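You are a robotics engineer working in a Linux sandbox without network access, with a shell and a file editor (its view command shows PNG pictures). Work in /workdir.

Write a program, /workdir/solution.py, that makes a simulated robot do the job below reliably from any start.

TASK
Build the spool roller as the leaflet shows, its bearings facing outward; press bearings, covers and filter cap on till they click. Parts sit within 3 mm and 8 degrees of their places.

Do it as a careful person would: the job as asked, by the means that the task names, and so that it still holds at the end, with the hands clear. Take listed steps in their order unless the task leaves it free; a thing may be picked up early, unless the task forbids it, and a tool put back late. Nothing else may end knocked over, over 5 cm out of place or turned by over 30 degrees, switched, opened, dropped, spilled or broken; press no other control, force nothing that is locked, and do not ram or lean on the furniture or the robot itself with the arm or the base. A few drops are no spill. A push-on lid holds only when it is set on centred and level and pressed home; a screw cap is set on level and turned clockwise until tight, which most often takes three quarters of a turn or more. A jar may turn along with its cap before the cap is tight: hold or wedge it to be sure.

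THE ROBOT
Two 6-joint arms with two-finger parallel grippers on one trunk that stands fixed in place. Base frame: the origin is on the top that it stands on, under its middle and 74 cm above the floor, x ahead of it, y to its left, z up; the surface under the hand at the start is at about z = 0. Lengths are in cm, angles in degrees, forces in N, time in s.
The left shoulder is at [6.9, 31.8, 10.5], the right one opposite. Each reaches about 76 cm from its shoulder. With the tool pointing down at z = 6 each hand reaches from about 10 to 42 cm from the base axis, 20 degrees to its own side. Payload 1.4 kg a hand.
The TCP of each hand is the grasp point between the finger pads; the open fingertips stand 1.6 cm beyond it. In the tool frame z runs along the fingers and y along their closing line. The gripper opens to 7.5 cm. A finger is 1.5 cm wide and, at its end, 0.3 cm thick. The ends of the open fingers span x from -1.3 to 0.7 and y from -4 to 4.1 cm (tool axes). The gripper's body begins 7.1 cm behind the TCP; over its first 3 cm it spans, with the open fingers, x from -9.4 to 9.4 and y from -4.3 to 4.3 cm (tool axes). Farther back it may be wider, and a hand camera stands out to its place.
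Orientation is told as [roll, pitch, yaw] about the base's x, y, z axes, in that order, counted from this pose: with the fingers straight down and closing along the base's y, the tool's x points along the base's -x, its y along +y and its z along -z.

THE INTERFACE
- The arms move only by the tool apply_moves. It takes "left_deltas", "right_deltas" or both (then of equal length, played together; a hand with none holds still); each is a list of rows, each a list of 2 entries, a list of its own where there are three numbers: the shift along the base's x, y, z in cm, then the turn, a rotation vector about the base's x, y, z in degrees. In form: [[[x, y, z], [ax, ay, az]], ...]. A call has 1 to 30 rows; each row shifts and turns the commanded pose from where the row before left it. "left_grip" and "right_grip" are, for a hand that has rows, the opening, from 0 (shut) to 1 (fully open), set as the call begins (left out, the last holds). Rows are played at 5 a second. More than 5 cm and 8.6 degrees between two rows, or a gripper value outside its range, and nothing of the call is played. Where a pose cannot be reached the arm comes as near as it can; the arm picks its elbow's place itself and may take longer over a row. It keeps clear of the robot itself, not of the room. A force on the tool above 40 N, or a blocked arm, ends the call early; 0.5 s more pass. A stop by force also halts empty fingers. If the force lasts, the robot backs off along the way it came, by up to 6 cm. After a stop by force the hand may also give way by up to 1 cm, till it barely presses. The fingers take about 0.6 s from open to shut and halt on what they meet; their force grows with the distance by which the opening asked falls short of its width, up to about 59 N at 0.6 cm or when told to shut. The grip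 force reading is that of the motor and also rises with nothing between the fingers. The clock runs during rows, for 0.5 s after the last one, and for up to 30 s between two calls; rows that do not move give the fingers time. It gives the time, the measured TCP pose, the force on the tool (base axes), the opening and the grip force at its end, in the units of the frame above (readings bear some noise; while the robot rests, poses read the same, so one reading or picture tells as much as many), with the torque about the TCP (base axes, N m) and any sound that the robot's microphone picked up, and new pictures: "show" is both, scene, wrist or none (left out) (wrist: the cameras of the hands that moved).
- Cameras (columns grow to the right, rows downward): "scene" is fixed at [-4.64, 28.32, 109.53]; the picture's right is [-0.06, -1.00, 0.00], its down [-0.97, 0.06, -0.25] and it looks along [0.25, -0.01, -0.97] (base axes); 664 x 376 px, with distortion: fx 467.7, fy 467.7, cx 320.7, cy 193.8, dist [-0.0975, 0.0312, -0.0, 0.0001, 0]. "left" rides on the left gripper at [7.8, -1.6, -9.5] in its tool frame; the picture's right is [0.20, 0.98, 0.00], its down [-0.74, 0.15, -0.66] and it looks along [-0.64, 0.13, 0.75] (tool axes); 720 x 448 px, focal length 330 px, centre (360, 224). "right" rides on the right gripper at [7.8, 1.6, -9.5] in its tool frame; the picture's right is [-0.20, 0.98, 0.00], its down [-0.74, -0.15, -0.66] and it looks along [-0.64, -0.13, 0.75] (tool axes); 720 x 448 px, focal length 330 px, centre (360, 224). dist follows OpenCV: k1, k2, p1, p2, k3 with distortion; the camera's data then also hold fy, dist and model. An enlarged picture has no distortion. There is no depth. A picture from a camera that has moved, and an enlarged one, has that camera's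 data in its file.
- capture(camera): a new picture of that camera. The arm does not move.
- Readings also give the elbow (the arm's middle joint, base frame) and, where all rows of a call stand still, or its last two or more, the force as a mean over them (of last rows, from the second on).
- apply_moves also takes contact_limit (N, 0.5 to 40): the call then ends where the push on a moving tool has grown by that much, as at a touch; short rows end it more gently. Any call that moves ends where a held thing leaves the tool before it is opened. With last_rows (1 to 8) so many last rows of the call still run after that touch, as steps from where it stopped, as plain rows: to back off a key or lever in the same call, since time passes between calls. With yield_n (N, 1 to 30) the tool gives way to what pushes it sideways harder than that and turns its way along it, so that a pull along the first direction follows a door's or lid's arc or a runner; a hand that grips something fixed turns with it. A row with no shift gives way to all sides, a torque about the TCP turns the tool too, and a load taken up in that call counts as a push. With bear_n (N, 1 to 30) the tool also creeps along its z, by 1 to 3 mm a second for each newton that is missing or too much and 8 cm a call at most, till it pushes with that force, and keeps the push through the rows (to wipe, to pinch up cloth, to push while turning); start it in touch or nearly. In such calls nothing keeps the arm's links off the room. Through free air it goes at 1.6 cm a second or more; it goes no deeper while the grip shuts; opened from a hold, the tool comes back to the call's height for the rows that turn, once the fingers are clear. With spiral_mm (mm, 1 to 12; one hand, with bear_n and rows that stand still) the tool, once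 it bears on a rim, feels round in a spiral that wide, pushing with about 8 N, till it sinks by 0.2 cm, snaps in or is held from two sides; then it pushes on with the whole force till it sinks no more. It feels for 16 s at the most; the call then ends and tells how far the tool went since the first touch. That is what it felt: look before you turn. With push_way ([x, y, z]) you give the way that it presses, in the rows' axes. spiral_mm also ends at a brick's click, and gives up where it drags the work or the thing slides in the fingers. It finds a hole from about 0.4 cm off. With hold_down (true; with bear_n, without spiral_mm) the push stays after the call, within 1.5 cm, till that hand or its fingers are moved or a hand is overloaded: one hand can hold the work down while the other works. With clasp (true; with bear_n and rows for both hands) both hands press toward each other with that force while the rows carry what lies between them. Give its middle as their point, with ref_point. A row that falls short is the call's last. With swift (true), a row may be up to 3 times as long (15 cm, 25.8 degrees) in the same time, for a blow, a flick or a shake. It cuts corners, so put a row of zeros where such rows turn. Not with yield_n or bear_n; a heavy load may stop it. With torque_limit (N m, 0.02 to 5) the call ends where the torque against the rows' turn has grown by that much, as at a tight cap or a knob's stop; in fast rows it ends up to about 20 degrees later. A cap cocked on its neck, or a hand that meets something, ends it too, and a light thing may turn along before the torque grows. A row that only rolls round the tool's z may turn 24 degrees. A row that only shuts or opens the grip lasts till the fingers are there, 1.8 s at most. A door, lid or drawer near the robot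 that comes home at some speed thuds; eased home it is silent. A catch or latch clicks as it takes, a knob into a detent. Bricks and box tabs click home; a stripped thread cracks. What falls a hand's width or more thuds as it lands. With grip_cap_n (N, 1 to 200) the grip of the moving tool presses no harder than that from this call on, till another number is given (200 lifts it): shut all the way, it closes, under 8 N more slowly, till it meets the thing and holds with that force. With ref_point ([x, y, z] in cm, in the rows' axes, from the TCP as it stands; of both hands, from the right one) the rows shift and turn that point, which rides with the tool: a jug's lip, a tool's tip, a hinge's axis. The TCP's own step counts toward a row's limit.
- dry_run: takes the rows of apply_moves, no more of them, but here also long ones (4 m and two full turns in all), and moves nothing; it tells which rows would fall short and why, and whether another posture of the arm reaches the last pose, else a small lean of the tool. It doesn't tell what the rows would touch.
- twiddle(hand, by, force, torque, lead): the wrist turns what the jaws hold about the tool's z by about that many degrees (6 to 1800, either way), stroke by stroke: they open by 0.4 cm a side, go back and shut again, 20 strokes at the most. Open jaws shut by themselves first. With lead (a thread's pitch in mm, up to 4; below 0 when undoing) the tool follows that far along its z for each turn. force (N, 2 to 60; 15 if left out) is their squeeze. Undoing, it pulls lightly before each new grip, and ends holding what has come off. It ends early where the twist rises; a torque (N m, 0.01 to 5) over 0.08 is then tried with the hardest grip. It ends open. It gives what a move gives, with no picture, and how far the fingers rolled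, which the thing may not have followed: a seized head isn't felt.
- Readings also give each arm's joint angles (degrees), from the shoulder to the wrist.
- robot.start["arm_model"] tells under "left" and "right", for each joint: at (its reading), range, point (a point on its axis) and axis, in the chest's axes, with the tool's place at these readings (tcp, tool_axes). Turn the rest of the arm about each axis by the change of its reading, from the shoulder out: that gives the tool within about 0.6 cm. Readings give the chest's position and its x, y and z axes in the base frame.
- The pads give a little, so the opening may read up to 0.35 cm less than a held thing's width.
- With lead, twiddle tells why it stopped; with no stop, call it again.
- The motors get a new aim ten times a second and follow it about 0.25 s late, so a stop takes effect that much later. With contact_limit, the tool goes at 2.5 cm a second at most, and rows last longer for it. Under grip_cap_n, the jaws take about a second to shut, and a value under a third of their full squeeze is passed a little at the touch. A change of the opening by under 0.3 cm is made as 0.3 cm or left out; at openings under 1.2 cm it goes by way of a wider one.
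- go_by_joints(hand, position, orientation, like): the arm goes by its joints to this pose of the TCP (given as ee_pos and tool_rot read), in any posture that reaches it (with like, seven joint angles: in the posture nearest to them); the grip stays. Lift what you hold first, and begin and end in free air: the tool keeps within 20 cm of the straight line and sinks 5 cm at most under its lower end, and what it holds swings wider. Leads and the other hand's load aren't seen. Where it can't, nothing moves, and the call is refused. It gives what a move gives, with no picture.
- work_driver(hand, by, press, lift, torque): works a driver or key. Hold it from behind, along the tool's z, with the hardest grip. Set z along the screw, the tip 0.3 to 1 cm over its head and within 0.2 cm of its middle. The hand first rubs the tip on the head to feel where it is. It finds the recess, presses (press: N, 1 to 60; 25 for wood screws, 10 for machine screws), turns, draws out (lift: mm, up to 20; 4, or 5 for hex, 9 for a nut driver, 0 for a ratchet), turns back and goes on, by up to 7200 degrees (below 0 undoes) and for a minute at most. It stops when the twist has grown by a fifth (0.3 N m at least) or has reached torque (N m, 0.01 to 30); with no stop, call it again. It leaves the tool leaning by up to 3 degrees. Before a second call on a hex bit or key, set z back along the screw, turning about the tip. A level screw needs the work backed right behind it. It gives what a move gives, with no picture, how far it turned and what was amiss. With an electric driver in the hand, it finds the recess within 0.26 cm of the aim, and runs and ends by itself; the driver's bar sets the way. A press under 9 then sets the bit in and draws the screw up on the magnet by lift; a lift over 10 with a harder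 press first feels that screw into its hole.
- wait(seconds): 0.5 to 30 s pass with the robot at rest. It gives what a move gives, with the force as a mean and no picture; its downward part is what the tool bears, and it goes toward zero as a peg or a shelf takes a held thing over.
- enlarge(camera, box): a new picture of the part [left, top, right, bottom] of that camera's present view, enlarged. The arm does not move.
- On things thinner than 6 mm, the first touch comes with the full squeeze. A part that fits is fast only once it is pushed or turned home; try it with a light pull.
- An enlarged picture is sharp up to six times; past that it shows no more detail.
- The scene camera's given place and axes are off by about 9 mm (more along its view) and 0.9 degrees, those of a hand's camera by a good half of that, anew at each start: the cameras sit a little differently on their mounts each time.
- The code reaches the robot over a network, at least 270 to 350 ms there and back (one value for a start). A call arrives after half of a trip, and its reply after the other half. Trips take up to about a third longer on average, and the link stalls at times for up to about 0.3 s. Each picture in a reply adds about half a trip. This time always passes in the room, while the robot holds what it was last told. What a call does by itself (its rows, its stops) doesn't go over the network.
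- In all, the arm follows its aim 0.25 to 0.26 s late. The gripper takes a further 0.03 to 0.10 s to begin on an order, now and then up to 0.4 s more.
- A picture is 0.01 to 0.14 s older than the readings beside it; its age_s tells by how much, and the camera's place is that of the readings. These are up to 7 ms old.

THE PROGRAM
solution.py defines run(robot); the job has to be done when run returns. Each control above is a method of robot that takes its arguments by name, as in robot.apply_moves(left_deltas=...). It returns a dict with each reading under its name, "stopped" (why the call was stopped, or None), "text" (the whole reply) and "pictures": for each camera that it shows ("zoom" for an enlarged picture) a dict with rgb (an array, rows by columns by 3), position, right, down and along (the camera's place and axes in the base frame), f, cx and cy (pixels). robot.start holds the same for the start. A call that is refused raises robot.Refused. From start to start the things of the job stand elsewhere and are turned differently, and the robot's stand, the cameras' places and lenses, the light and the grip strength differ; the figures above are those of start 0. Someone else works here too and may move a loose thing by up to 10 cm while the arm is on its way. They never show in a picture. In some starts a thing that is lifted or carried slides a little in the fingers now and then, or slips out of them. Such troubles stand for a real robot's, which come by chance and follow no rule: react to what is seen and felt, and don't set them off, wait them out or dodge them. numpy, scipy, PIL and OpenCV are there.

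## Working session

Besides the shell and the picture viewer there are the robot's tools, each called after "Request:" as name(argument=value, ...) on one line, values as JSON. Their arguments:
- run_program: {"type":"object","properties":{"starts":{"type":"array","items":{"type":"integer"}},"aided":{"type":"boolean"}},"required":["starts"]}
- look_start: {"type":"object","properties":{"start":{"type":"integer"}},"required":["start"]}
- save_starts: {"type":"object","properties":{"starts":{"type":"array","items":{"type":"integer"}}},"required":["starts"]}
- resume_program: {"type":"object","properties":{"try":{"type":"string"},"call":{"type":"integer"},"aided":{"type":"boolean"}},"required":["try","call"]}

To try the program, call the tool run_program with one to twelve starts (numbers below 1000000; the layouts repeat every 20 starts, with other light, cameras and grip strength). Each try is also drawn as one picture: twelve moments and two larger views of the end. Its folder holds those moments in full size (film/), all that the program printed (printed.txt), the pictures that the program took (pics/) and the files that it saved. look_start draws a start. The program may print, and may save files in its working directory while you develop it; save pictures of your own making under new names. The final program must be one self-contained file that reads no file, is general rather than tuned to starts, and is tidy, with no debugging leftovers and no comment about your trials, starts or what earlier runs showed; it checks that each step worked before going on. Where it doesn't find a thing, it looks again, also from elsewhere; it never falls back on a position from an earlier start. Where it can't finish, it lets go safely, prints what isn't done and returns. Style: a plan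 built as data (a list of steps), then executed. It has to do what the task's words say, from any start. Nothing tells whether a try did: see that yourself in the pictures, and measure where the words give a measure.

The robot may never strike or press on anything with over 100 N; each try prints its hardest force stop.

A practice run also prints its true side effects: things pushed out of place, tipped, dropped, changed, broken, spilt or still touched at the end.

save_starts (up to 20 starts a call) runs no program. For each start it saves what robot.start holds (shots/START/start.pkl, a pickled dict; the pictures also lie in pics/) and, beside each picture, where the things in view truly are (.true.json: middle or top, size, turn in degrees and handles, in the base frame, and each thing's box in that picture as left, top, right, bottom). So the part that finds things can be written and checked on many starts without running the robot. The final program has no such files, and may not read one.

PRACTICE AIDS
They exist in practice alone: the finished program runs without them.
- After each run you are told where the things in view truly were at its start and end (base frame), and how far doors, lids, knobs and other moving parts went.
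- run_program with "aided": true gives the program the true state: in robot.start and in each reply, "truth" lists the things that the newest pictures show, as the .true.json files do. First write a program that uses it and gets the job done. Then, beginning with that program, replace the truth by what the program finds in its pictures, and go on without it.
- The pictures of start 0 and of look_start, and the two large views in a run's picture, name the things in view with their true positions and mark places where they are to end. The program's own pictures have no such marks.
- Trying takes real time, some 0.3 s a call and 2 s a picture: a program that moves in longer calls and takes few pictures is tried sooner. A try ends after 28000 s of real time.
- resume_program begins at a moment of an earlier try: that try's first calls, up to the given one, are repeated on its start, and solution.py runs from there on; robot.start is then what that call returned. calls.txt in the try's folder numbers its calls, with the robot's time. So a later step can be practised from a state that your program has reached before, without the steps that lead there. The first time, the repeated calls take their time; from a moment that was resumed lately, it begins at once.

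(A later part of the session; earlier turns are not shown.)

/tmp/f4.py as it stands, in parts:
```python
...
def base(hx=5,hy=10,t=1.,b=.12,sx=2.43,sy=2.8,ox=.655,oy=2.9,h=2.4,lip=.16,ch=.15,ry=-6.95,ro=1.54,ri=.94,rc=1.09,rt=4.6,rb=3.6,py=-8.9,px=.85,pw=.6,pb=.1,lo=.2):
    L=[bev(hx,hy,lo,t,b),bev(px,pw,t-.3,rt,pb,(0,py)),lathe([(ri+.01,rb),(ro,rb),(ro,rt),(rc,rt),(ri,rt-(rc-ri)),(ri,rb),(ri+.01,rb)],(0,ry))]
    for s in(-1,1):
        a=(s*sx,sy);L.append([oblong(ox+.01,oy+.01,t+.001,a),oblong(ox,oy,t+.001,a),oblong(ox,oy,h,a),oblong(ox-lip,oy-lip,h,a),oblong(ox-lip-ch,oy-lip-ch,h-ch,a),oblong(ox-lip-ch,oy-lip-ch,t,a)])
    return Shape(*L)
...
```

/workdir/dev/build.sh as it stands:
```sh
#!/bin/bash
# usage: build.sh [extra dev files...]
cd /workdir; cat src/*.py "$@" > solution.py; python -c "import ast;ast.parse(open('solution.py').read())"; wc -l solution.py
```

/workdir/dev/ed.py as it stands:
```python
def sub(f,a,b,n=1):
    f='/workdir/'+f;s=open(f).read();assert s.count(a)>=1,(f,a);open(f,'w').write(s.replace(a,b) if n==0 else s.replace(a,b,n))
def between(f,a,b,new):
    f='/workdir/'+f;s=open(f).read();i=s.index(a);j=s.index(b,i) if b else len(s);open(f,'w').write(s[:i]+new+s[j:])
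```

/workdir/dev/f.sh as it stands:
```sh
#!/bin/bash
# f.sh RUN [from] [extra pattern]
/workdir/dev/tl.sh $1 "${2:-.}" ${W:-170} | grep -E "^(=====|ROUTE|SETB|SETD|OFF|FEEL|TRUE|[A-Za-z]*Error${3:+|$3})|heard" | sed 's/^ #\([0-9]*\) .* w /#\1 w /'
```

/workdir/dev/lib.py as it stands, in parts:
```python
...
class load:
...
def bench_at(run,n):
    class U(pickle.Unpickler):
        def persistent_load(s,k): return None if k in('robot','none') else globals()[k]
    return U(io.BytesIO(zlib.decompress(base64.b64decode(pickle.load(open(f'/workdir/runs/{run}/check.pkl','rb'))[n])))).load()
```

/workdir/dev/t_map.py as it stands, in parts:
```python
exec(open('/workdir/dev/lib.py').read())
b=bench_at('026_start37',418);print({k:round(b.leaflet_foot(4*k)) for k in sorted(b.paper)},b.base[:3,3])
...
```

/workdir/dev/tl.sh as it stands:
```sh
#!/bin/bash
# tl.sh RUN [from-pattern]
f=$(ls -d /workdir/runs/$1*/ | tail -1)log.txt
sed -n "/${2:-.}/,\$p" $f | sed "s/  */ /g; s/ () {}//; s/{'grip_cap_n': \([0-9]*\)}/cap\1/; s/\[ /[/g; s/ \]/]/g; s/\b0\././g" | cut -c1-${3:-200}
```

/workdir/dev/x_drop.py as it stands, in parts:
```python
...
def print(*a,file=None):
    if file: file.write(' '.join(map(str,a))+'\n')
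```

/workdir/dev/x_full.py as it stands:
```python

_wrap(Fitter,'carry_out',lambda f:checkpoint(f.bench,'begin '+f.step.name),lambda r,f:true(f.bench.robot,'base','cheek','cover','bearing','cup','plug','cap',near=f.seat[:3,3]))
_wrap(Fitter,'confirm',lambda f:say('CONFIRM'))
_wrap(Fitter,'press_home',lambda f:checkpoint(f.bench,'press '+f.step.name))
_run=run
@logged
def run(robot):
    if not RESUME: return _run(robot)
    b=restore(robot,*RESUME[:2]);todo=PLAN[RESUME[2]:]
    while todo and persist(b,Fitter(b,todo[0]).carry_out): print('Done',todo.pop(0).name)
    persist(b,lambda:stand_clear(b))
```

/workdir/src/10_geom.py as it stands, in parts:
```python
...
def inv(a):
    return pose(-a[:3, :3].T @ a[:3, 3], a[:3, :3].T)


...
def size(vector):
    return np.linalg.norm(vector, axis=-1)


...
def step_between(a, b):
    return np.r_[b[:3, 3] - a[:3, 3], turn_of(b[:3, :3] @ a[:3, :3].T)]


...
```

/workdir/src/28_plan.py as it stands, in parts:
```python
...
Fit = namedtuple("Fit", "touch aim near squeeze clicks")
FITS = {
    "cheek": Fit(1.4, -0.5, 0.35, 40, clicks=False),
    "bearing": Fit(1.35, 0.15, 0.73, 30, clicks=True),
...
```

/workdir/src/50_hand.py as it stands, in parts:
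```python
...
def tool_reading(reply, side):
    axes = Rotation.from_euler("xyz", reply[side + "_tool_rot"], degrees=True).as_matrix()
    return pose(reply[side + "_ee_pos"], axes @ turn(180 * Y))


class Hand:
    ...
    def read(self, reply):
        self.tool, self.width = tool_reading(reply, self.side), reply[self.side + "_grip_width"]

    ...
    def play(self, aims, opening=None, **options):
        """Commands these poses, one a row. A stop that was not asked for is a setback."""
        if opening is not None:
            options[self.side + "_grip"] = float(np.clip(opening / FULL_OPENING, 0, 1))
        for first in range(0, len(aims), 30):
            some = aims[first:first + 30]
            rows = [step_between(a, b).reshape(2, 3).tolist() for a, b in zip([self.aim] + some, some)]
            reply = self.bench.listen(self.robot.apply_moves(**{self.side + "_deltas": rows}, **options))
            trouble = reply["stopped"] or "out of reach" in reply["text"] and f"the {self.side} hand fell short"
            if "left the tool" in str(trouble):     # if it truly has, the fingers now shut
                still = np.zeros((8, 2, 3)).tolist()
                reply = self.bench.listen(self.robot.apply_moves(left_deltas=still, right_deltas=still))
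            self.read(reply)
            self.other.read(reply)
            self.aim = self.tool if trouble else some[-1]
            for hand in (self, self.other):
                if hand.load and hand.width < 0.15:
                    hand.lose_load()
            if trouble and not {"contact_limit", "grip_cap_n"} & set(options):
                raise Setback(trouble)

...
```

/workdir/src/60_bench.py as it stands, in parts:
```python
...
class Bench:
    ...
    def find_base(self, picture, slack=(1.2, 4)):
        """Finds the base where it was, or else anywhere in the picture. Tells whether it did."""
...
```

```bash
cd /workdir; sed -n 1,45p src/10_geom.py; grep -h "fell short right\|fell short left" runs/027_*/log.txt | cut -c1-250; dev/f.sh 027_start52 . | sed -n 2,26p
```

```text
"""Builds the spool roller in the order of its leaflet."""
import heapq
from collections import Counter, namedtuple
from contextlib import suppress
from copy import copy
from functools import lru_cache

import cv2
import numpy as np
from scipy.spatial.distance import cdist
from scipy.spatial.transform import Rotation

# ---------------------------------------------------------------- poses (cm, degrees)

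X, Y, Z = np.eye(3)


def turn(vector):
    return cv2.Rodrigues(np.radians(np.asarray(vector, float)))[0]


def turn_of(matrix):
    return Rotation.from_matrix(matrix[:3, :3]).as_rotvec(degrees=True)


def pose(place=(0, 0, 0), axes=np.eye(3)):
    result = np.eye(4)
    result[:3, :3], result[:3, 3] = axes, place
    return result


def spin(vector):
    return pose(axes=turn(vector))


def inv(a):
    return pose(-a[:3, :3].T @ a[:3, 3], a[:3, :3].T)


def apply(a, points):
    return np.asarray(points, float) @ a[:3, :3].T + a[:3, 3]


def size(vector):
    return np.linalg.norm(vector, axis=-1)
  SETBACK in play the right hand fell short right hand out of reach, approached as far as the arm can: row 1 (row 1: joint 4 at its end (1 is at the shoulder); short by 0.4 cm and 1.0 degrees)
  SETBACK in play the left hand fell short left hand out of reach, approached as far as the arm can: row 1 (row 1: joint 6 at its end (1 is at the shoulder); short by 0.3 cm and 4.0 degrees)
ROUTE cheek [('l', 7, 'edges'), ('r', 22, 'corner'), ('l', 1, 'mount')] cpu 4
===== CHECKPOINT 75 in hand near cheek
OFF [-.1 5.91 .16] [.95 -.77 .29] true-est [.1 .39 -.53]
OFF [-.04 2.69 -.19] [.29 -.42 -.01] true-est [.06 .05 -.22]
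FEEL
OFF [-.04 1.75 -.05] [-.14 -.01 .05] true-est [.11 -.03 -.28]
OFF [.07 .4 .04] [-.51 .05 -.03] true-est [.09 -.03 -.23]
OFF [.08 .4 .05] [-.22 -.6 -.26] true-est [.09 -.02 -.22]
OFF [.06 .39 .05] [-.25 -.57 -.3] true-est [.09 -.04 -.22]
OFF [.03 1.47 .07] [-.23 .14 -.28] true-est [.02 .03 -.3]
OFF [.1 1.81 -.08] [-. .1 .21] true-est [.08 . -.24]
OFF [.22 1.81 -.04] [.06 .13 -.02] true-est [.12 .01 -.24]
OFF [.1 .43 .03] [.46 .2 -.06] true-est [.09 -.01 -.26]
OFF [.11 .45 .04] [1.05 -.35 -.37] true-est [.09 -.01 -.28]
OFF [.12 .45 .03] [1.47 -.23 -.48] true-est [.08 -.01 -.28]
OFF [.14 1.52 .05] [1.17 .39 -.45] true-est [.11 .02 -.25]
OFF [-.24 1.77 .11] [-.44 .14 .14] true-est [.07 -.04 -.3]
OFF [-.03 .35 .04] [-.9 .05 .06] true-est [.1 -.01 -.28]
OFF [-.02 .35 .06] [-.63 -.61 -.1] true-est [.1 -.01 -.28]
OFF [-.02 .35 .06] [-.5 -.66 .06] true-est [.01 -.01 -.27]
OFF [-.03 1.35 .05] [-.53 -.03 .12] true-est [.1 -.02 -.28]
OFF [.33 1.87 -.15] [.28 .18 .25] true-est [.11 -.07 -.31]
OFF [.44 1.8 -.14] [.26 .14 -.06] true-est [.12 -.07 -.33]
OFF [.42 1.78 .01] [.41 -.5 -.26] true-est [.06 -.19 -.3]
OFF [-.46 1.69 .09] [-.41 .09 .06] true-est [.04 -.15 -.22]
```

```bash
cd /workdir; cat > /tmp/e.py <<'E'
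exec(open('dev/ed.py').read())
between('src/10_geom.py','def inv(a):','def apply','')
sub('src/10_geom.py','import numpy as np\n','import numpy as np\nfrom numpy.linalg import inv\n')
sub('src/28_plan.py','Fit(1.4, -0.5, 0.35,','Fit(1.4, -0.5, 0.6,')
between('src/50_hand.py','''            trouble = reply["stopped"] or''','''            if "left the tool"''','''            miss = step_between(tool_reading(reply, self.side), some[-1])
            fell_short = "out of reach" in reply["text"] and (size(miss[:3]) > 1.2 or size(miss[3:]) > 5)
            trouble = reply["stopped"] or fell_short and f"the {self.side} hand fell short"
''')
E
python3 /tmp/e.py; dev/f.sh 027_start59 "in hand near cover" | head -24 | cut -c1-70; dev/tl.sh 027_start48 "bearing slipped" 150 | grep -E "^( #|SETB|ROUTE|TAKE|=====| fit bas)" | sed 's/ err.*F / F /; s/ moved.*//' | head -32
```

```text
===== CHECKPOINT 396 in hand near cover
OFF [-3.88 3.84 .71] [.06 -1.95 -3.35] true-est [.05 -.25 .26]
OFF [-.2 3.41 1.5] [1.53 .68 .41] true-est [.01 -.3 .26]
OFF [-.02 .06 1.68] [.44 .97 .13] true-est [-.04 -.24 .17]
FEEL
OFF [-.01 .08 .89] [-.32 -1. -.33] true-est [.01 -.22 .17]
OFF [.06 -.37 .71] [-1.08 -.78 -.38] true-est [.08 -.23 .27]
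OFF [-.1 .05 1.03] [.12 -.9 -.58] true-est [.01 -.21 .23]
OFF [-.11 -.24 .92] [-.21 .08 -.02] true-est [.04 -.21 .2]
OFF [-.17 -.54 .67] [-1.18 1.24 .26] true-est [.12 -.14 .24]
OFF [-.24 -.23 .81] [.21 .46 .16] true-est [.09 -.14 .14]
OFF [.12 .19 .85] [.08 -.58 -.04] true-est [.07 -.17 .17]
OFF [.12 -.24 .7] [-.35 -.17 -.29] true-est [.08 -.18 .33]
OFF [.03 .1 .98] [1.12 -.36 -.33] true-est [.03 -.19 .26]
OFF [-.34 -.43 .96] [-.26 .04 -.01] true-est [.11 -.25 .29]
OFF [-.32 -.52 .7] [-.91 1.52 -.01] true-est [.15 -.22 .23]
OFF [-.18 -.24 .98] [.17 .65 -.42] true-est [.08 -.21 .27]
OFF [.27 .41 .91] [-.29 -.03 .33] true-est [.12 -.14 .25]
OFF [.47 .43 .71] [-.72 1.12 -.27] true-est [.15 -.15 .24]
OFF [.43 .62 1.12] [-.03 .21 -.05] true-est [.06 -.18 .26]
SETBACK the near cover does not go in
===== CHECKPOINT 457 begin near cover
ROUTE cover [('l', 0, 'mount'), ('r', 4, 'rib'), ('l', 0, 'mount')] cp
===== CHECKPOINT 507 in hand near cover
SETBACK the bearing slipped out of the left hand
 #638 t1025 l 2 [29.89 34.35 6.85] F [-.8 -.2 1.] w .04 .1 
 #639 t1027 l 6 [29.9 34.36 9.92] F [.7 .2 -1.] w .04 .0 
===== CHECKPOINT 639 begin second far bearing
 #640 t1031 l 14 (1.5,) {} [29.96 34.16 10.94] F [-.4 -.5 -.5] w 1.56 .1 
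 fit bas+che+che+bea+bea+cov+bea match .95 at [25.37 25.39 -.42]
SETBACK the bearing could not be gripped as it lay
===== CHECKPOINT 642 begin second far bearing
 #643 t1036 l 2 (1.5,) {} [29.29 33.34 11.04] F [1.2 .3 .2] w 1.56 .0 
 fit bas+che+che+bea+bea+cov+bea match .91 at [25.25 25.38 -.23]
ROUTE bearing [('l', 35, 'lying'), ('r', 15, 'mount'), ('l', 6, 'mount')] cpu 3
TAKE left bearing lying [28.98 33.29 1.23]
 #646 t1045 l 5 (3.6,) {} [28.75 33.36 7.09] F [-.7 .4 .7] w 3.64 .0 
SETBACK the bearing is not where it was
===== CHECKPOINT 647 begin second far bearing
 #648 t1048 l 5 (1.5,) {} [28.87 33.43 10.95] F [-.8 . .5] w 1.64 .1 
 fit bas+che+che+bea+bea+cov+bea match .87 at [25.3 25.43 -.31]
SETBACK the bearing could not be gripped as it lay
===== CHECKPOINT 650 begin second far bearing
 #651 t1055 l 11 (1.5,) {} [20.82 59.07 11.06] F [-.4 -2. .5] w 1.64 .1 
 fit bas+che+che+bea+bea+cov+bea match .00 at [25.3 25.43 -.31]
 fit bas+che+che+bea+bea+cov+bea match .00 at [26.6 22.4 -2.56]
 fit bas+che+che+bea+bea+cov+bea match .00 at [26.58 22.4 -2.56]
 #656 t1061 l 11 (None,) {} [24.21 35.02 13.88] F [2.4 .6 1.3] w 1.64 .1 
 #657 t1063 r 5 (1.5,) {} [18.37 -17.99 13.94] F [.8 -.3 1.1] w 1.5 .1 
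 fit bas+che+che+bea+bea+cov+bea match .00 at [25.3 25.43 -.31]
 fit bas+che+che+bea+bea+cov+bea match .16 at [34.64 -38.43 -.41]
 fit bas+che+che+bea+bea+cov+bea match .15 at [34.38 -38.26 -.52]
 fit bas+che+che+bea+bea+cov+bea match .17 at [39.47 -33.95 -.05]
 fit bas+che+che+bea+bea+cov+bea match .21 at [39.66 -34.81 -.88]
 #670 t1074 r 7 (1.5,) {} [18.91 -2.15 14.02] F [.4 -.5 -1.2] w 1.5 .0 
 fit bas+che+che+bea+bea+cov+bea match .80 at [22.79 25.04 -.59]
```

```bash
cd /workdir; cat > dev/moved.py <<'E'
# moved.py RUN name : when did the thing truly move
exec(open('/workdir/dev/lib.py').read())
P=load(sys.argv[1].replace('s','_start'));last=None;ln=0
for n,e in enumerate(P.L):
    for t in e['truth']:
        if t['name']==sys.argv[2]:
            c=np.r_[t['centre'],t['yaw']/8]
            if last is None or size(c-last)>.5: print(ln,n,t['centre'],t['yaw'],end=' | ');last=c
            ln=n
print()
E
python3 dev/moved.py 027s48 "roller base"; python3 dev/moved.py 027s51 "cheek board"; python3 - <<'E'
exec(open('/workdir/dev/lib.py').read())
for run in ('027_start48','027_start51'):
  C=pickle.load(open(f'/workdir/runs/{run}/check.pkl','rb'))
  print([(n,'%.0e'%max([abs(np.linalg.det(t.where)-1) for t in bench_at(run,n).fitted.values()]+[0])) for n in list(C)[-12:]])
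E
```

```text
0 0 [23.8, 26.0, 2.3] -90.0 | 452 453 [23.0, 26.1, 5.6] -90.0 | 453 454 [31.6, 31.0, 5.8] -90.0 | 454 455 [27.4, 36.5, 10.9] -7.0 | 456 457 [22.6, 59.3, 10.7] -13.0 | 457 458 [23.4, 46.7, 11.2] 4.0 | 458 459 [26.1, 33.0, 11.2] -8.0 | 459 460 [23.1, 20.2, 11.2] -1.0 | 460 461 [24.0, 37.6, 4.5] -16.0 | 461 462 [23.3, 37.7, 2.8] -17.0 | 
0 0 [30.8, 41.5, 0.8] -90.0 | 254 255 [30.6, 43.2, 0.8] -92.0 | 
[(510, '1e-04'), (561, '2e-04'), (575, '7e-03'), (578, '7e-03'), (592, '3e-02'), (630, '6e-02'), (639, '1e-01'), (642, '3e-01'), (647, '6e-01'), (650, '1e+00'), (875, '3e+12'), (877, '3e+12')]
[(512, '2e-03'), (524, '6e-03'), (561, '6e-03'), (572, '2e-02'), (573, '2e-02'), (575, '2e-02'), (579, '5e-02'), (582, '5e-02'), (619, '1e-01'), (642, '1e-01'), (678, '1e-01'), (680, '1e-01')]
```

```bash
cd /workdir; rm -rf runs/027*; dev/build.sh dev/x_log.py dev/x_full.py; cat > /tmp/t.py <<'E'
exec(open('/workdir/dev/lib.py').read())
P=load('026_start31');b=bench_at('026_start31',518);t0=time.time()
for k in range(70): ok=b.find_base(P[217],(.3,2))
print(ok,time.time()-t0,b.base[:3,3],[(t.place,abs(np.linalg.det(t.where)-1)) for t in b.fitted.values()])
E
python3 /tmp/t.py
```

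```text
2024 solution.py
True 12.665704250335693 [27.8  15.69 -0.38] [(array([-2.4 ,  2.75,  4.26]), np.float64(2.220446049250313e-16)), (array([2.37, 2.77, 4.28]), np.float64(2.220446049250313e-16)), (array([-3.7 , -1.74,  4.13]), np.float64(5.773159728050814e-15))]
```

Request:
run_program(starts=[56,47,52,41,48,59,51,54], aided=true)

```text
start 56: the program ran to its end; ended at 1499 s after 862 calls; force stops 0; side effects: none; picture: runs/028_start56/film.png
truly, at the start (base frame, cm): roller cheek middle [26.6, 47.3, 2.6], turned -94.0 degrees; roller cheek middle [37.7, 48.4, 2.6], turned 84.0 degrees; filter cup middle [18.2, 42.1, 1.4], turned -97.0 degrees; felt plug middle [31.9, 53.3, 2.1], turned -102.0 degrees; skate bearing middle [24.3, 9.0, 2.0], turned -90.0 degrees; skate bearing middle [24.3, 3.3, 2.0], turned -90.0 degrees; bearing cover middle [35.4, -8.7, 1.5], turned -113.0 degrees; skate bearing middle [24.3, -2.4, 2.0], turned -90.0 degrees; skate bearing middle [24.3, -8.1, 2.0], turned -90.0 degrees; bearing cover middle [39.8, 8.5, 1.5], turned -71.0 degrees; filter cap middle [16.7, 57.0, 1.2], turned 156.0 degrees; blue shorts middle [43.9, -27.2, 3.2], its own corners (two of the hem, then the upper outer ends) [[39.9, -32.0, 0.1], [50.9, -30.1, 0.1], [52.6, -32.3, 2.6], [39.6, -36.3, 0.5]], the middle of its top edge [52.4, -28.0, 4.5], 19% lying open; cheek board middle [31.7, 50.9, 0.8], turned -94.0 degrees; yellow t-shirt middle [42.9, 77.6, 3.5], its own corners (two of the hem, then the upper outer ends) [[36.9, 75.2, 0.1], [42.0, 79.9, 0.1], [53.5, 76.5, 0.1], [45.4, 73.7, 0.1]], the middle of its top edge [44.5, 75.5, 7.7], 17% lying open; bearing board middle [30.8, 0.5, 1.0], turned -90.0 degrees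; roller base middle [28.8, 26.0, 2.3], turned -90.0 degrees
truly, at the end (base frame, cm): roller cheek middle [25.7, 28.8, 3.4], turned -90.0 degrees; roller cheek middle [32.0, 28.8, 3.4], turned 90.0 degrees; filter cup middle [28.9, 19.1, 5.0], turned 82.0 degrees; felt plug middle [28.9, 19.2, 6.2], turned 113.0 degrees; skate bearing middle [32.1, 24.3, 4.2], turned -92.0 degrees; skate bearing middle [25.7, 24.3, 4.2], turned 126.0 degrees; bearing cover middle [24.6, 28.8, 4.1], turned 90.0 degrees; skate bearing middle [25.6, 33.3, 4.2], turned -94.0 degrees; skate bearing middle [32.1, 33.3, 4.2], turned 85.0 degrees; bearing cover middle [33.1, 28.8, 4.1], turned -90.0 degrees; filter cap middle [28.9, 19.1, 6.9], turned 106.0 degrees; roller base middle [28.9, 26.0, 2.3], turned -90.0 degrees; cheek board middle [31.7, 50.9, 0.8], turned -94.0 degrees; blue shorts middle [43.9, -27.2, 3.2], its own corners (two of the hem, then the upper outer ends) [[39.9, -32.0, 0.1], [50.9, -30.1, 0.1], [52.6, -32.3, 2.6], [39.6, -36.3, 0.5]], the middle of its top edge [52.4, -28.0, 4.5], 19% lying open; bearing board middle [30.8, 0.4, 1.0], turned -90.0 degrees; roller leaflet middle [56.2, 30.4, 13.3], turned -93.0 degrees
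Done: near cheek
Done: far cheek
Done: first near bearing
Done: second near bearing
Done: near cover
Done: first far bearing
Done: second far bearing
Done: far cover
Done: filter cup
Done: felt plug
Done: filter cap
The spool roller is built.

start 47: the program ran to its end; ended at 1479 s after 885 calls; force stops 0; side effects: none; picture: runs/028_start47/film.png
truly, at the start (base frame, cm): roller cheek middle [26.5, 38.0, 2.6], turned -89.0 degrees; roller cheek middle [38.6, 40.4, 2.6], turned -152.0 degrees; filter cup middle [35.8, 57.4, 1.4], turned -179.0 degrees; felt plug middle [18.7, 44.3, 1.0], turned 88.0 degrees; skate bearing middle [24.3, -1.0, 2.0], turned -90.0 degrees; skate bearing middle [24.3, -6.7, 2.0], turned -90.0 degrees; bearing cover middle [37.3, -0.5, 1.5], turned 135.0 degrees; skate bearing middle [24.3, -12.4, 2.0], turned -90.0 degrees; skate bearing middle [24.3, -18.1, 2.0], turned -90.0 degrees; bearing cover middle [41.5, -15.5, 1.3], turned 111.0 degrees; filter cap middle [30.0, 52.9, 2.0], turned 101.0 degrees; blue shorts middle [43.9, -37.2, 3.2], its own corners (two of the hem, then the upper outer ends) [[39.9, -42.0, 0.1], [50.9, -40.1, 0.1], [52.6, -42.3, 2.6], [39.6, -46.3, 0.5]], the middle of its top edge [52.4, -38.0, 4.5], 19% lying open; yellow t-shirt middle [42.9, 67.6, 3.5], its own corners (two of the hem, then the upper outer ends) [[36.9, 65.2, 0.1], [42.0, 69.9, 0.1], [53.5, 66.5, 0.1], [45.4, 63.7, 0.1]], the middle of its top edge [44.5, 65.5, 7.7], 17% lying open; bearing board middle [30.8, -9.5, 1.0], turned -90.0 degrees; cheek board middle [31.1, 42.1, 0.8], turned -89.0 degrees
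truly, at the end (base frame, cm): roller cheek middle [25.6, 18.8, 3.4], turned -91.0 degrees; roller cheek middle [31.9, 18.7, 3.4], turned 89.0 degrees; filter cup middle [28.6, 9.1, 5.0], turned 109.0 degrees; felt plug middle [28.6, 9.0, 6.2], turned -149.0 degrees; skate bearing middle [25.4, 14.3, 4.2], turned 94.0 degrees; skate bearing middle [25.5, 23.3, 4.2], turned 95.0 degrees; bearing cover middle [24.5, 18.8, 4.1], turned 89.0 degrees; skate bearing middle [31.9, 14.2, 4.2], turned -85.0 degrees; skate bearing middle [32.0, 23.2, 4.2], turned -87.0 degrees; bearing cover middle [33.0, 18.7, 4.1], turned 89.0 degrees; filter cap middle [28.6, 9.1, 6.9], turned -53.0 degrees; cheek board middle [31.1, 42.1, 0.8], turned -89.0 degrees; bearing board middle [30.7, -9.6, 1.0], turned -90.0 degrees; roller base middle [28.7, 15.9, 2.3], turned -91.0 degrees; blue shorts middle [43.9, -37.2, 3.2], its own corners (two of the hem, then the upper outer ends) [[39.9, -42.0, 0.1], [50.9, -40.1, 0.1], [52.6, -42.3, 2.6], [39.6, -46.3, 0.5]], the middle of its top edge [52.4, -38.0, 4.5], 19% lying open; roller leaflet middle [59.4, 24.5, 13.3], turned -92.0 degrees
Done: near cheek
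Done: far cheek
Done: first near bearing
Done: second near bearing
Done: near cover
Done: first far bearing
Done: second far bearing
Done: far cover
Done: filter cup
Setback: the left hand does not get to the plug
Done: felt plug
Done: filter cap
The spool roller is built.

start 52: the program ran to its end; ended at 1442 s after 850 calls; force stops 0; side effects: none; picture: runs/028_start52/film.png
truly, at the start (base frame, cm): roller cheek middle [24.1, 41.1, 2.4], turned -161.0 degrees; roller cheek middle [39.8, 43.6, 2.1], turned 107.0 degrees; filter cup middle [40.0, 54.1, 2.2], turned 59.0 degrees; felt plug middle [24.4, 55.3, 2.1], turned 160.0 degrees; skate bearing middle [24.3, 4.0, 2.0], turned -90.0 degrees; skate bearing middle [24.3, -1.7, 2.0], turned -90.0 degrees; bearing cover middle [29.2, -4.4, 2.1], turned 100.0 degrees; skate bearing middle [24.3, -7.4, 2.0], turned -90.0 degrees; skate bearing middle [24.3, -13.1, 2.0], turned -90.0 degrees; bearing cover middle [41.8, 8.4, 1.3], turned 64.0 degrees; filter cap middle [31.6, 59.9, 1.7], turned -171.0 degrees; blue shorts middle [43.9, -32.2, 3.2], its own corners (two of the hem, then the upper outer ends) [[39.9, -37.0, 0.1], [50.9, -35.1, 0.1], [52.6, -37.3, 2.6], [39.6, -41.3, 0.5]], the middle of its top edge [52.4, -33.0, 4.5], 19% lying open; cheek board middle [30.8, 46.5, 0.8], turned -90.0 degrees; bearing board middle [30.8, -4.5, 1.0], turned -90.0 degrees; yellow t-shirt middle [42.9, 72.6, 3.5], its own corners (two of the hem, then the upper outer ends) [[36.9, 70.2, 0.1], [42.0, 74.9, 0.1], [53.5, 71.5, 0.1], [45.4, 68.7, 0.1]], the middle of its top edge [44.5, 70.5, 7.7], 17% lying open; roller base middle [28.8, 21.0, 2.3], turned -90.0 degrees
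truly, at the end (base frame, cm): roller cheek middle [25.6, 23.8, 3.4], turned -90.0 degrees; roller cheek middle [31.9, 23.8, 3.4], turned 90.0 degrees; filter cup middle [28.7, 14.1, 5.0], turned 48.0 degrees; felt plug middle [28.7, 14.2, 6.2], turned 120.0 degrees; skate bearing middle [25.5, 19.3, 4.2], turned -97.0 degrees; skate bearing middle [25.5, 28.3, 4.2], turned 91.0 degrees; bearing cover middle [24.5, 23.8, 4.1], turned -90.0 degrees; skate bearing middle [32.0, 19.3, 4.2], turned -85.0 degrees; skate bearing middle [32.0, 28.3, 4.2], turned 88.0 degrees; bearing cover middle [33.0, 23.8, 4.1], turned -90.0 degrees; filter cap middle [28.7, 14.1, 6.9], turned 135.0 degrees; cheek board middle [27.1, 47.2, 0.8], turned -99.0 degrees; roller base middle [28.8, 21.0, 2.3], turned -90.0 degrees; blue shorts middle [43.9, -32.2, 3.2], its own corners (two of the hem, then the upper outer ends) [[39.9, -37.0, 0.1], [50.9, -35.1, 0.1], [52.6, -37.3, 2.6], [39.6, -41.3, 0.5]], the middle of its top edge [52.4, -33.0, 4.5], 19% lying open; bearing board middle [30.9, -4.5, 1.0], turned -90.0 degrees; roller leaflet middle [60.4, 29.4, 13.3], turned -88.0 degrees
Setback: the left hand fell short
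Done: near cheek
Setback: the cheek could not be gripped as it lay
Done: far cheek
Done: first near bearing
Done: second near bearing
Setback: the cover slipped out of the left hand
Done: near cover
Done: first far bearing
Setback: the bearing slipped out of the right hand
Done: second far bearing
Done: far cover
Done: filter cup
Done: felt plug
Done: filter cap
The spool roller is built.

start 41: the program ran to its end; ended at 1366 s after 825 calls; force stops 0; side effects: none; picture: runs/028_start41/film.png
truly, at the start (base frame, cm): roller cheek middle [25.0, 34.1, 2.4], turned -154.0 degrees; roller cheek middle [41.5, 35.0, 1.9], turned 18.0 degrees; filter cup middle [32.4, 57.3, 1.4], turned 2.0 degrees; felt plug middle [43.8, 50.9, 1.0], turned 89.0 degrees; skate bearing middle [25.0, -0.9, 2.0], turned -93.0 degrees; skate bearing middle [24.7, -6.6, 2.0], turned -93.0 degrees; bearing cover middle [39.2, -11.3, 1.9], turned -17.0 degrees; skate bearing middle [24.4, -12.3, 2.0], turned -93.0 degrees; skate bearing middle [24.0, -18.0, 2.0], turned -93.0 degrees; bearing cover middle [37.3, -19.9, 1.5], turned 174.0 degrees; filter cap middle [23.0, 43.2, 2.0], turned -39.0 degrees; blue shorts middle [43.9, -37.2, 3.2], its own corners (two of the hem, then the upper outer ends) [[39.9, -42.0, 0.1], [50.9, -40.1, 0.1], [52.6, -42.3, 2.6], [39.6, -46.3, 0.5]], the middle of its top edge [52.4, -38.0, 4.5], 19% lying open; bearing board middle [31.0, -9.8, 1.0], turned -93.0 degrees; yellow t-shirt middle [42.9, 67.6, 3.5], its own corners (two of the hem, then the upper outer ends) [[36.9, 65.2, 0.1], [42.0, 69.9, 0.1], [53.5, 66.5, 0.1], [45.4, 63.7, 0.1]], the middle of its top edge [44.5, 65.5, 7.7], 17% lying open; cheek board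 middle [30.9, 41.6, 0.8], turned -91.0 degrees
truly, at the end (base frame, cm): roller cheek middle [25.6, 18.8, 3.4], turned -90.0 degrees; roller cheek middle [31.9, 18.8, 3.4], turned 90.0 degrees; filter cup middle [28.7, 9.1, 5.0], turned 18.0 degrees; felt plug middle [28.7, 9.1, 6.2], turned 55.0 degrees; skate bearing middle [25.5, 14.3, 4.2], turned 95.0 degrees; skate bearing middle [25.5, 23.3, 4.2], turned -95.0 degrees; bearing cover middle [24.5, 18.8, 4.1], turned -90.0 degrees; skate bearing middle [32.0, 14.3, 4.2], turned 58.0 degrees; skate bearing middle [32.0, 23.3, 4.2], turned 21.0 degrees; bearing cover middle [33.0, 18.8, 4.1], turned 90.0 degrees; filter cap middle [28.7, 9.1, 6.9], turned 172.0 degrees; cheek board middle [30.9, 41.6, 0.8], turned -91.0 degrees; bearing board middle [31.0, -9.8, 1.0], turned -93.0 degrees; roller base middle [28.7, 16.0, 2.3], turned -90.0 degrees; blue shorts middle [43.9, -37.2, 3.2], its own corners (two of the hem, then the upper outer ends) [[39.9, -42.0, 0.1], [50.9, -40.1, 0.1], [52.6, -42.3, 2.6], [39.6, -46.3, 0.5]], the middle of its top edge [52.4, -38.0, 4.5], 19% lying open; yellow t-shirt middle [42.8, 67.5, 3.3], its own corners (two of the hem, then the upper outer ends) [[36.9, 65.2, 0.1], [42.0, 69.9, 0.1], [53.5, 66.5, 0.2], [45.4, 63.7, 0.1]], the middle of its top edge [44.0, 64.6, 6.9], 18% lying open
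Done: near cheek
Done: far cheek
Done: first near bearing
Done: second near bearing
Done: near cover
Done: first far bearing
Done: second far bearing
Done: far cover
Done: filter cup
Done: felt plug
Done: filter cap
The spool roller is built.

start 48: the program ran to its end; ended at 1438 s after 868 calls; force stops 0; side effects: none; picture: runs/028_start48/film.png
truly, at the start (base frame, cm): roller cheek middle [24.9, 45.6, 2.4], turned -79.0 degrees; roller cheek middle [36.0, 50.6, 2.0], turned -128.0 degrees; filter cup middle [33.0, 64.2, 2.2], turned 39.0 degrees; felt plug middle [31.6, 40.4, 2.1], turned -123.0 degrees; skate bearing middle [19.3, 9.0, 2.0], turned -90.0 degrees; skate bearing middle [19.3, 3.3, 2.0], turned -90.0 degrees; bearing cover middle [14.4, 13.4, 1.0], turned 83.0 degrees; skate bearing middle [19.3, -2.4, 2.0], turned -90.0 degrees; skate bearing middle [19.3, -8.1, 2.0], turned -90.0 degrees; bearing cover middle [33.8, -0.2, 2.0], turned -114.0 degrees; filter cap middle [19.5, 60.4, 2.0], turned -90.0 degrees; blue shorts middle [38.9, -27.2, 3.2], its own corners (two of the hem, then the upper outer ends) [[34.9, -32.0, 0.1], [45.9, -30.1, 0.1], [47.6, -32.3, 2.6], [34.6, -36.3, 0.5]], the middle of its top edge [47.4, -28.0, 4.5], 19% lying open; roller leaflet middle [54.6, 29.1, 13.3], turned -92.0 degrees; roller base middle [23.8, 26.0, 2.3], turned -90.0 degrees; cheek board middle [25.7, 51.9, 0.8], turned -90.0 degrees; bearing board middle [25.8, 0.5, 1.0], turned -90.0 degrees
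truly, at the end (base frame, cm): roller cheek middle [20.8, 28.8, 3.4], turned -90.0 degrees; roller cheek middle [27.1, 28.8, 3.4], turned 90.0 degrees; filter cup middle [23.9, 19.1, 5.0], turned -135.0 degrees; felt plug middle [23.8, 19.1, 6.2], turned -149.0 degrees; skate bearing middle [27.2, 24.3, 4.2], turned 92.0 degrees; skate bearing middle [20.7, 24.3, 4.2], turned 171.0 degrees; bearing cover middle [19.7, 28.9, 4.1], turned 90.0 degrees; skate bearing middle [20.7, 33.3, 4.2], turned -132.0 degrees; skate bearing middle [27.2, 33.3, 4.2], turned 85.0 degrees; bearing cover middle [28.2, 28.8, 4.1], turned -90.0 degrees; filter cap middle [23.9, 19.1, 6.9], turned -104.0 degrees; roller base middle [23.9, 26.0, 2.3], turned -90.0 degrees; blue shorts middle [38.9, -27.2, 3.2], its own corners (two of the hem, then the upper outer ends) [[34.9, -32.0, 0.1], [45.9, -30.1, 0.1], [47.6, -32.3, 2.6], [34.6, -36.3, 0.5]], the middle of its top edge [47.4, -28.0, 4.5], 19% lying open; cheek board middle [25.7, 51.9, 0.8], turned -90.0 degrees; roller leaflet middle [54.6, 29.1, 13.3], turned -92.0 degrees; bearing board middle [24.0, 1.5, 1.0], turned -90.0 degrees
Done: near cheek
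Done: far cheek
Setback: the first near bearing does not go in
Done: first near bearing
Done: second near bearing
Setback: the cover slipped out of the right hand
Done: near cover
Done: first far bearing
Done: second far bearing
Setback: the cover could not be gripped as it lay
Done: far cover
Done: filter cup
Done: felt plug
Setback: the cap is not where it was
Done: filter cap
The spool roller is built.

start 59: the program ran to its end; ended at 1419 s after 857 calls; force stops 0; side effects: none; picture: runs/028_start59/film.png
truly, at the start (base frame, cm): roller cheek middle [19.7, 51.3, 1.7], turned -170.0 degrees; roller cheek middle [42.0, 40.8, 1.7], turned 145.0 degrees; filter cup middle [32.4, 52.3, 2.2], turned -23.0 degrees; felt plug middle [22.9, 43.5, 2.1], turned -144.0 degrees; skate bearing middle [24.3, 9.0, 2.0], turned -90.0 degrees; skate bearing middle [24.3, 3.3, 2.0], turned -90.0 degrees; bearing cover middle [41.7, 1.3, 1.2], turned -85.0 degrees; skate bearing middle [24.3, -2.4, 2.0], turned -90.0 degrees; skate bearing middle [24.3, -8.1, 2.0], turned -90.0 degrees; bearing cover middle [28.6, -13.2, 1.1], turned 180.0 degrees; filter cap middle [33.1, 69.3, 1.2], turned 74.0 degrees; blue shorts middle [43.9, -27.2, 3.2], its own corners (two of the hem, then the upper outer ends) [[39.9, -32.0, 0.1], [50.9, -30.1, 0.1], [52.6, -32.3, 2.6], [39.6, -36.3, 0.5]], the middle of its top edge [52.4, -28.0, 4.5], 19% lying open; roller base middle [28.8, 26.0, 2.3], turned -90.0 degrees; roller leaflet middle [60.3, 22.8, 13.3], turned -91.0 degrees; cheek board middle [30.8, 51.5, 0.8], turned -90.0 degrees; bearing board middle [30.8, 0.5, 1.0], turned -90.0 degrees
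truly, at the end (base frame, cm): roller cheek middle [32.1, 28.8, 3.4], turned 90.0 degrees; roller cheek middle [25.7, 28.8, 3.4], turned -90.0 degrees; filter cup middle [28.9, 19.1, 5.0], turned -173.0 degrees; felt plug middle [28.8, 19.1, 6.2], turned 63.0 degrees; skate bearing middle [32.2, 33.3, 4.2], turned -92.0 degrees; skate bearing middle [25.6, 24.3, 4.2], turned 177.0 degrees; bearing cover middle [33.2, 28.8, 4.1], turned 90.0 degrees; skate bearing middle [25.7, 33.3, 4.2], turned 162.0 degrees; skate bearing middle [32.1, 24.3, 4.2], turned -88.0 degrees; bearing cover middle [24.6, 28.9, 4.1], turned 90.0 degrees; filter cap middle [28.9, 19.1, 6.9], turned 40.0 degrees; roller base middle [28.9, 26.0, 2.3], turned -90.0 degrees; cheek board middle [30.8, 51.5, 0.8], turned -90.0 degrees; blue shorts middle [43.9, -27.2, 3.2], its own corners (two of the hem, then the upper outer ends) [[39.9, -32.0, 0.1], [50.9, -30.1, 0.1], [52.6, -32.3, 2.6], [39.6, -36.3, 0.5]], the middle of its top edge [52.4, -28.0, 4.5], 19% lying open; bearing board middle [30.8, 0.5, 1.0], turned -90.0 degrees; roller leaflet middle [60.3, 22.8, 13.3], turned -91.0 degrees
Done: near cheek
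Setback: the cheek is not where it was
Done: far cheek
Done: first near bearing
Done: second near bearing
Setback: the left camera does not show the cover in the other hand
Done: near cover
Done: first far bearing
Done: second far bearing
Setback: the fingers did not close on the cover as they should
Done: far cover
Done: filter cup
Done: felt plug
Done: filter cap
The spool roller is built.

start 51: the program ran to its end; ended at 1219 s after 722 calls; force stops 0; side effects: none; picture: runs/028_start51/film.png
truly, at the start (base frame, cm): roller cheek middle [22.9, 37.3, 2.2], turned -170.0 degrees; roller cheek middle [41.3, 35.9, 1.7], turned 105.0 degrees; filter cup middle [34.9, 51.9, 2.2], turned -124.0 degrees; felt plug middle [26.6, 45.8, 2.1], turned 30.0 degrees; skate bearing middle [24.3, -1.0, 2.0], turned -90.0 degrees; skate bearing middle [24.3, -6.7, 2.0], turned -90.0 degrees; bearing cover middle [37.5, -4.0, 2.3], turned 176.0 degrees; skate bearing middle [24.3, -12.4, 2.0], turned -90.0 degrees; skate bearing middle [24.3, -18.1, 2.0], turned -90.0 degrees; bearing cover middle [41.6, -14.7, 1.3], turned -114.0 degrees; filter cap middle [24.6, 50.0, 2.0], turned -90.0 degrees; blue shorts middle [43.9, -37.2, 3.2], its own corners (two of the hem, then the upper outer ends) [[39.9, -42.0, 0.1], [50.9, -40.1, 0.1], [52.6, -42.3, 2.6], [39.6, -46.3, 0.5]], the middle of its top edge [52.4, -38.0, 4.5], 19% lying open; bearing board middle [30.8, -9.5, 1.0], turned -90.0 degrees; yellow t-shirt middle [42.9, 67.6, 3.5], its own corners (two of the hem, then the upper outer ends) [[36.9, 65.2, 0.1], [42.0, 69.9, 0.1], [53.5, 66.5, 0.1], [45.4, 63.7, 0.1]], the middle of its top edge [44.5, 65.5, 7.7], 17% lying open; cheek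 board middle [30.8, 41.5, 0.8], turned -90.0 degrees
truly, at the end (base frame, cm): roller cheek middle [25.4, 18.8, 3.4], turned -89.0 degrees; roller cheek middle [31.8, 18.9, 3.4], turned 91.0 degrees; filter cup middle [28.7, 9.1, 5.0], turned 145.0 degrees; felt plug middle [28.6, 9.1, 6.2], turned 57.0 degrees; skate bearing middle [25.4, 14.3, 4.2], turned -95.0 degrees; skate bearing middle [25.3, 23.3, 4.2], turned 113.0 degrees; bearing cover middle [24.3, 18.7, 4.1], turned 91.0 degrees; skate bearing middle [31.9, 14.4, 4.2], turned 84.0 degrees; skate bearing middle [31.8, 23.4, 4.2], turned -97.0 degrees; bearing cover middle [32.9, 18.9, 4.1], turned 91.0 degrees; filter cap middle [28.7, 9.1, 6.9], turned 154.0 degrees; cheek board middle [30.8, 41.5, 0.8], turned -90.0 degrees; bearing board middle [30.8, -9.5, 1.0], turned -90.0 degrees; roller base middle [28.6, 16.0, 2.3], turned -89.0 degrees; blue shorts middle [43.9, -37.2, 3.2], its own corners (two of the hem, then the upper outer ends) [[39.9, -42.0, 0.1], [50.9, -40.1, 0.1], [52.6, -42.3, 2.6], [39.6, -46.3, 0.5]], the middle of its top edge [52.4, -38.0, 4.5], 19% lying open; roller leaflet middle [57.9, 22.9, 13.3], turned -88.0 degrees
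Done: near cheek
Done: far cheek
Done: first near bearing
Done: second near bearing
Done: near cover
Done: first far bearing
Done: second far bearing
Done: far cover
Done: filter cup
Done: felt plug
Done: filter cap
The spool roller is built.

start 54: the program ran to its end; ended at 1333 s after 797 calls; force stops 0; side effects: none; picture: runs/028_start54/film.png
truly, at the start (base frame, cm): roller cheek middle [21.2, 45.6, 1.7], turned -147.0 degrees; roller cheek middle [33.5, 44.8, 2.2], turned -103.0 degrees; filter cup middle [37.4, 57.0, 2.2], turned -101.0 degrees; felt plug middle [30.3, 59.3, 2.1], turned -162.0 degrees; skate bearing middle [24.5, 8.0, 2.0], turned -92.0 degrees; skate bearing middle [24.3, 2.3, 2.0], turned -92.0 degrees; bearing cover middle [35.3, -8.6, 1.5], turned -2.0 degrees; skate bearing middle [24.1, -3.4, 2.0], turned -92.0 degrees; skate bearing middle [23.9, -9.1, 2.0], turned -92.0 degrees; bearing cover middle [39.2, 12.0, 1.4], turned -101.0 degrees; filter cap middle [22.3, 56.5, 2.0], turned -31.0 degrees; blue shorts middle [43.9, -27.2, 3.2], its own corners (two of the hem, then the upper outer ends) [[39.9, -32.0, 0.1], [50.9, -30.1, 0.1], [52.6, -32.3, 2.6], [39.6, -36.3, 0.5]], the middle of its top edge [52.4, -28.0, 4.5], 19% lying open; cheek board middle [32.0, 51.9, 0.8], turned -86.0 degrees; yellow t-shirt middle [42.9, 77.6, 3.5], its own corners (two of the hem, then the upper outer ends) [[36.9, 75.2, 0.1], [42.0, 79.9, 0.1], [53.5, 76.5, 0.1], [45.4, 73.7, 0.1]], the middle of its top edge [44.5, 75.5, 7.7], 17% lying open; bearing board middle [30.7, -0.7, 1.0], turned -92.0 degrees; roller base middle [28.8, 26.0, 2.3], turned -90.0 degrees
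truly, at the end (base frame, cm): roller cheek middle [25.6, 28.8, 3.4], turned -90.0 degrees; roller cheek middle [32.0, 28.9, 3.4], turned 90.0 degrees; filter cup middle [28.8, 19.1, 5.0], turned -72.0 degrees; felt plug middle [28.8, 19.1, 6.2], turned -131.0 degrees; skate bearing middle [25.6, 24.3, 4.2], turned 89.0 degrees; skate bearing middle [32.1, 24.4, 4.2], turned -90.0 degrees; bearing cover middle [24.5, 28.8, 4.1], turned -90.0 degrees; skate bearing middle [25.5, 33.3, 4.2], turned -140.0 degrees; skate bearing middle [32.0, 33.4, 4.2], turned 88.0 degrees; bearing cover middle [33.1, 28.9, 4.1], turned -90.0 degrees; filter cap middle [28.8, 19.1, 6.9], turned -152.0 degrees; roller base middle [28.8, 26.0, 2.3], turned -90.0 degrees; blue shorts middle [43.9, -27.2, 3.2], its own corners (two of the hem, then the upper outer ends) [[39.9, -32.0, 0.1], [50.9, -30.1, 0.1], [52.6, -32.3, 2.6], [39.6, -36.3, 0.5]], the middle of its top edge [52.4, -28.0, 4.5], 19% lying open; cheek board middle [32.0, 51.9, 0.8], turned -86.0 degrees; bearing board middle [30.8, -0.7, 1.0], turned -92.0 degrees; roller leaflet middle [60.0, 27.8, 13.3], turned -88.0 degrees
Done: near cheek
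Done: far cheek
Setback: the bearing slipped out of the left hand
Done: first near bearing
Done: second near bearing
Done: near cover
Done: first far bearing
Done: second far bearing
Done: far cover
Done: filter cup
Done: felt plug
Done: filter cap
The spool roller is built.
```

```bash
cd /workdir; mkdir -p keep; cp -r src keep/src028; for s in 52 48; do F=runs/028_start$s/log.txt; n=$(grep -n "could not be gripped" $F | head -1 | cut -d: -f1); sed -n $((n-18)),$((n))p $F | sed "s/  */ /g; s/ () {}//; s/\b0\././g; s/ moved.*//" | cut -c1-190; echo; done; python3 dev/moved.py 028s52 "cheek board"; python3 dev/moved.py 028s48 "bearing board"
```

```text
 #95 t168 l 17 (1.5,) {} [39.23 43.54 10.99] err [ .03 -.09 -.01] F [-1.3 -.3 .6] w 1.44 .0 
 pic 42 left f 330
 fit bas+che match .00 at [28.88 20.49 .15]
 fit bas+che match .00 at [27.36 19.63 -.66]
 fit bas+che match .00 at [27.35 19.65 -.66]
 identify cheek sure .83 at [39.03 43.82 1.57] tilt 13
 identify cup sure .79 at [40.24 54.62 2.29] tilt 3
 identify cap sure .78 at [31.84 60.59 1.67] tilt 23
 pic 43 left f 946
 identify cheek sure .57 at [39.08 43.85 1.44] tilt 13
 locate cheek sure .61 at [39.07 43.84 1.46] tilt 13
 #98 t177 l 12 (.3,) {} [43.68 40.52 6.85] err [-. .13 .09] F [ 1.1 -.2 .3] w .23 .0 
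 pic 44 left f 531
 follow cheek sure .76 at [39.14 43.5 1.54] tilt 14
 #100 t179 l 6 [43.81 40.11 2.62] err [.06 .06 .28] F [.3 .2 .5] w .23 .0 
 #101 t180 l 2 [43.75 40.1 2.31] err [.06 .1 .26] F [-.1 -.1 .1] w .23 .1 
 #102 t185 l 20 () {'contact_limit': 8} [36.82 39.07 1.87] err [ .58 -.03 -.18] F [ 1.5 -.5 .1] w .23 .1 
 #103 t188 l 7 [36.24 38.98 6.12] err [-.02 -.12 -.43] F [ .2 -.6 -.5] w .23 .2 
SETBACK the cheek could not be gripped as it lay

 fit bas+che+che+bea+bea+cov+bea+bea match .00 at [25.69 26.55 .15]
 fit bas+che+che+bea+bea+cov+bea+bea match .00 at [22.52 27.45 -2.1 ]
 fit bas+che+che+bea+bea+cov+bea+bea match .00 at [22.54 27.46 -2.1 ]
 fit bas+che+che+bea+bea+cov+bea+bea match .21 at [ 32.27 -39.32 -.7 ]
 fit bas+che+che+bea+bea+cov+bea+bea match .25 at [ 32.05 -39.9 .02]
 identify cover sure .74 at [33.57 -.88 1.58] tilt 26
 identify cup sure .35 at [ 34.49 -30.04 1.62] tilt 25
 identify cup sure .24 at [ 51.35 -23.03 1.8 ] tilt 87
 pic 257 right f 815
 identify cover sure .65 at [33.52 -.87 1.76] tilt 152
 locate cover sure .62 at [33.59 -1.1 1.31] tilt 26
 #665 t1115 r 17 (.3,) {} [35.14 -6.22 6.98] err [-.07 -.07 .01] F [3.1 3.4 1.5] w .36 .1 
 pic 258 right f 550
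 follow cover sure .61 at [33.68 -.72 1.79] tilt 154
 #667 t1118 r 6 [35.43 -5.86 2.82] err [.07 .14 .32] F [2.1 1.9 1.1] w .36 .0 
 #668 t1119 r 2 [35.4 -5.98 2.6 ] err [.11 .16 .42] F [-.5 .4 2.4] w .36 .3 
 #669 t1124 r 20 () {'contact_limit': 8} [29.78 -2.89 2.7 ] err [ 1.16 -.17 .52] F [2.8 .5 2.5] w .36 .1 
 #670 t1126 r 7 [28.78 -2.84 6.25] err [ .14 -.14 -.43] F [ .7 -.1 -.8] w .36 .0 
SETBACK the cover could not be gripped as it lay

0 0 [30.8, 46.5, 0.8] -90.0 | 44 45 [27.1, 47.2, 0.8] -99.0 | 
0 0 [25.8, 0.5, 1.0] -90.0 | 258 259 [24.0, 1.5, 1.0] -89.0 | 
```

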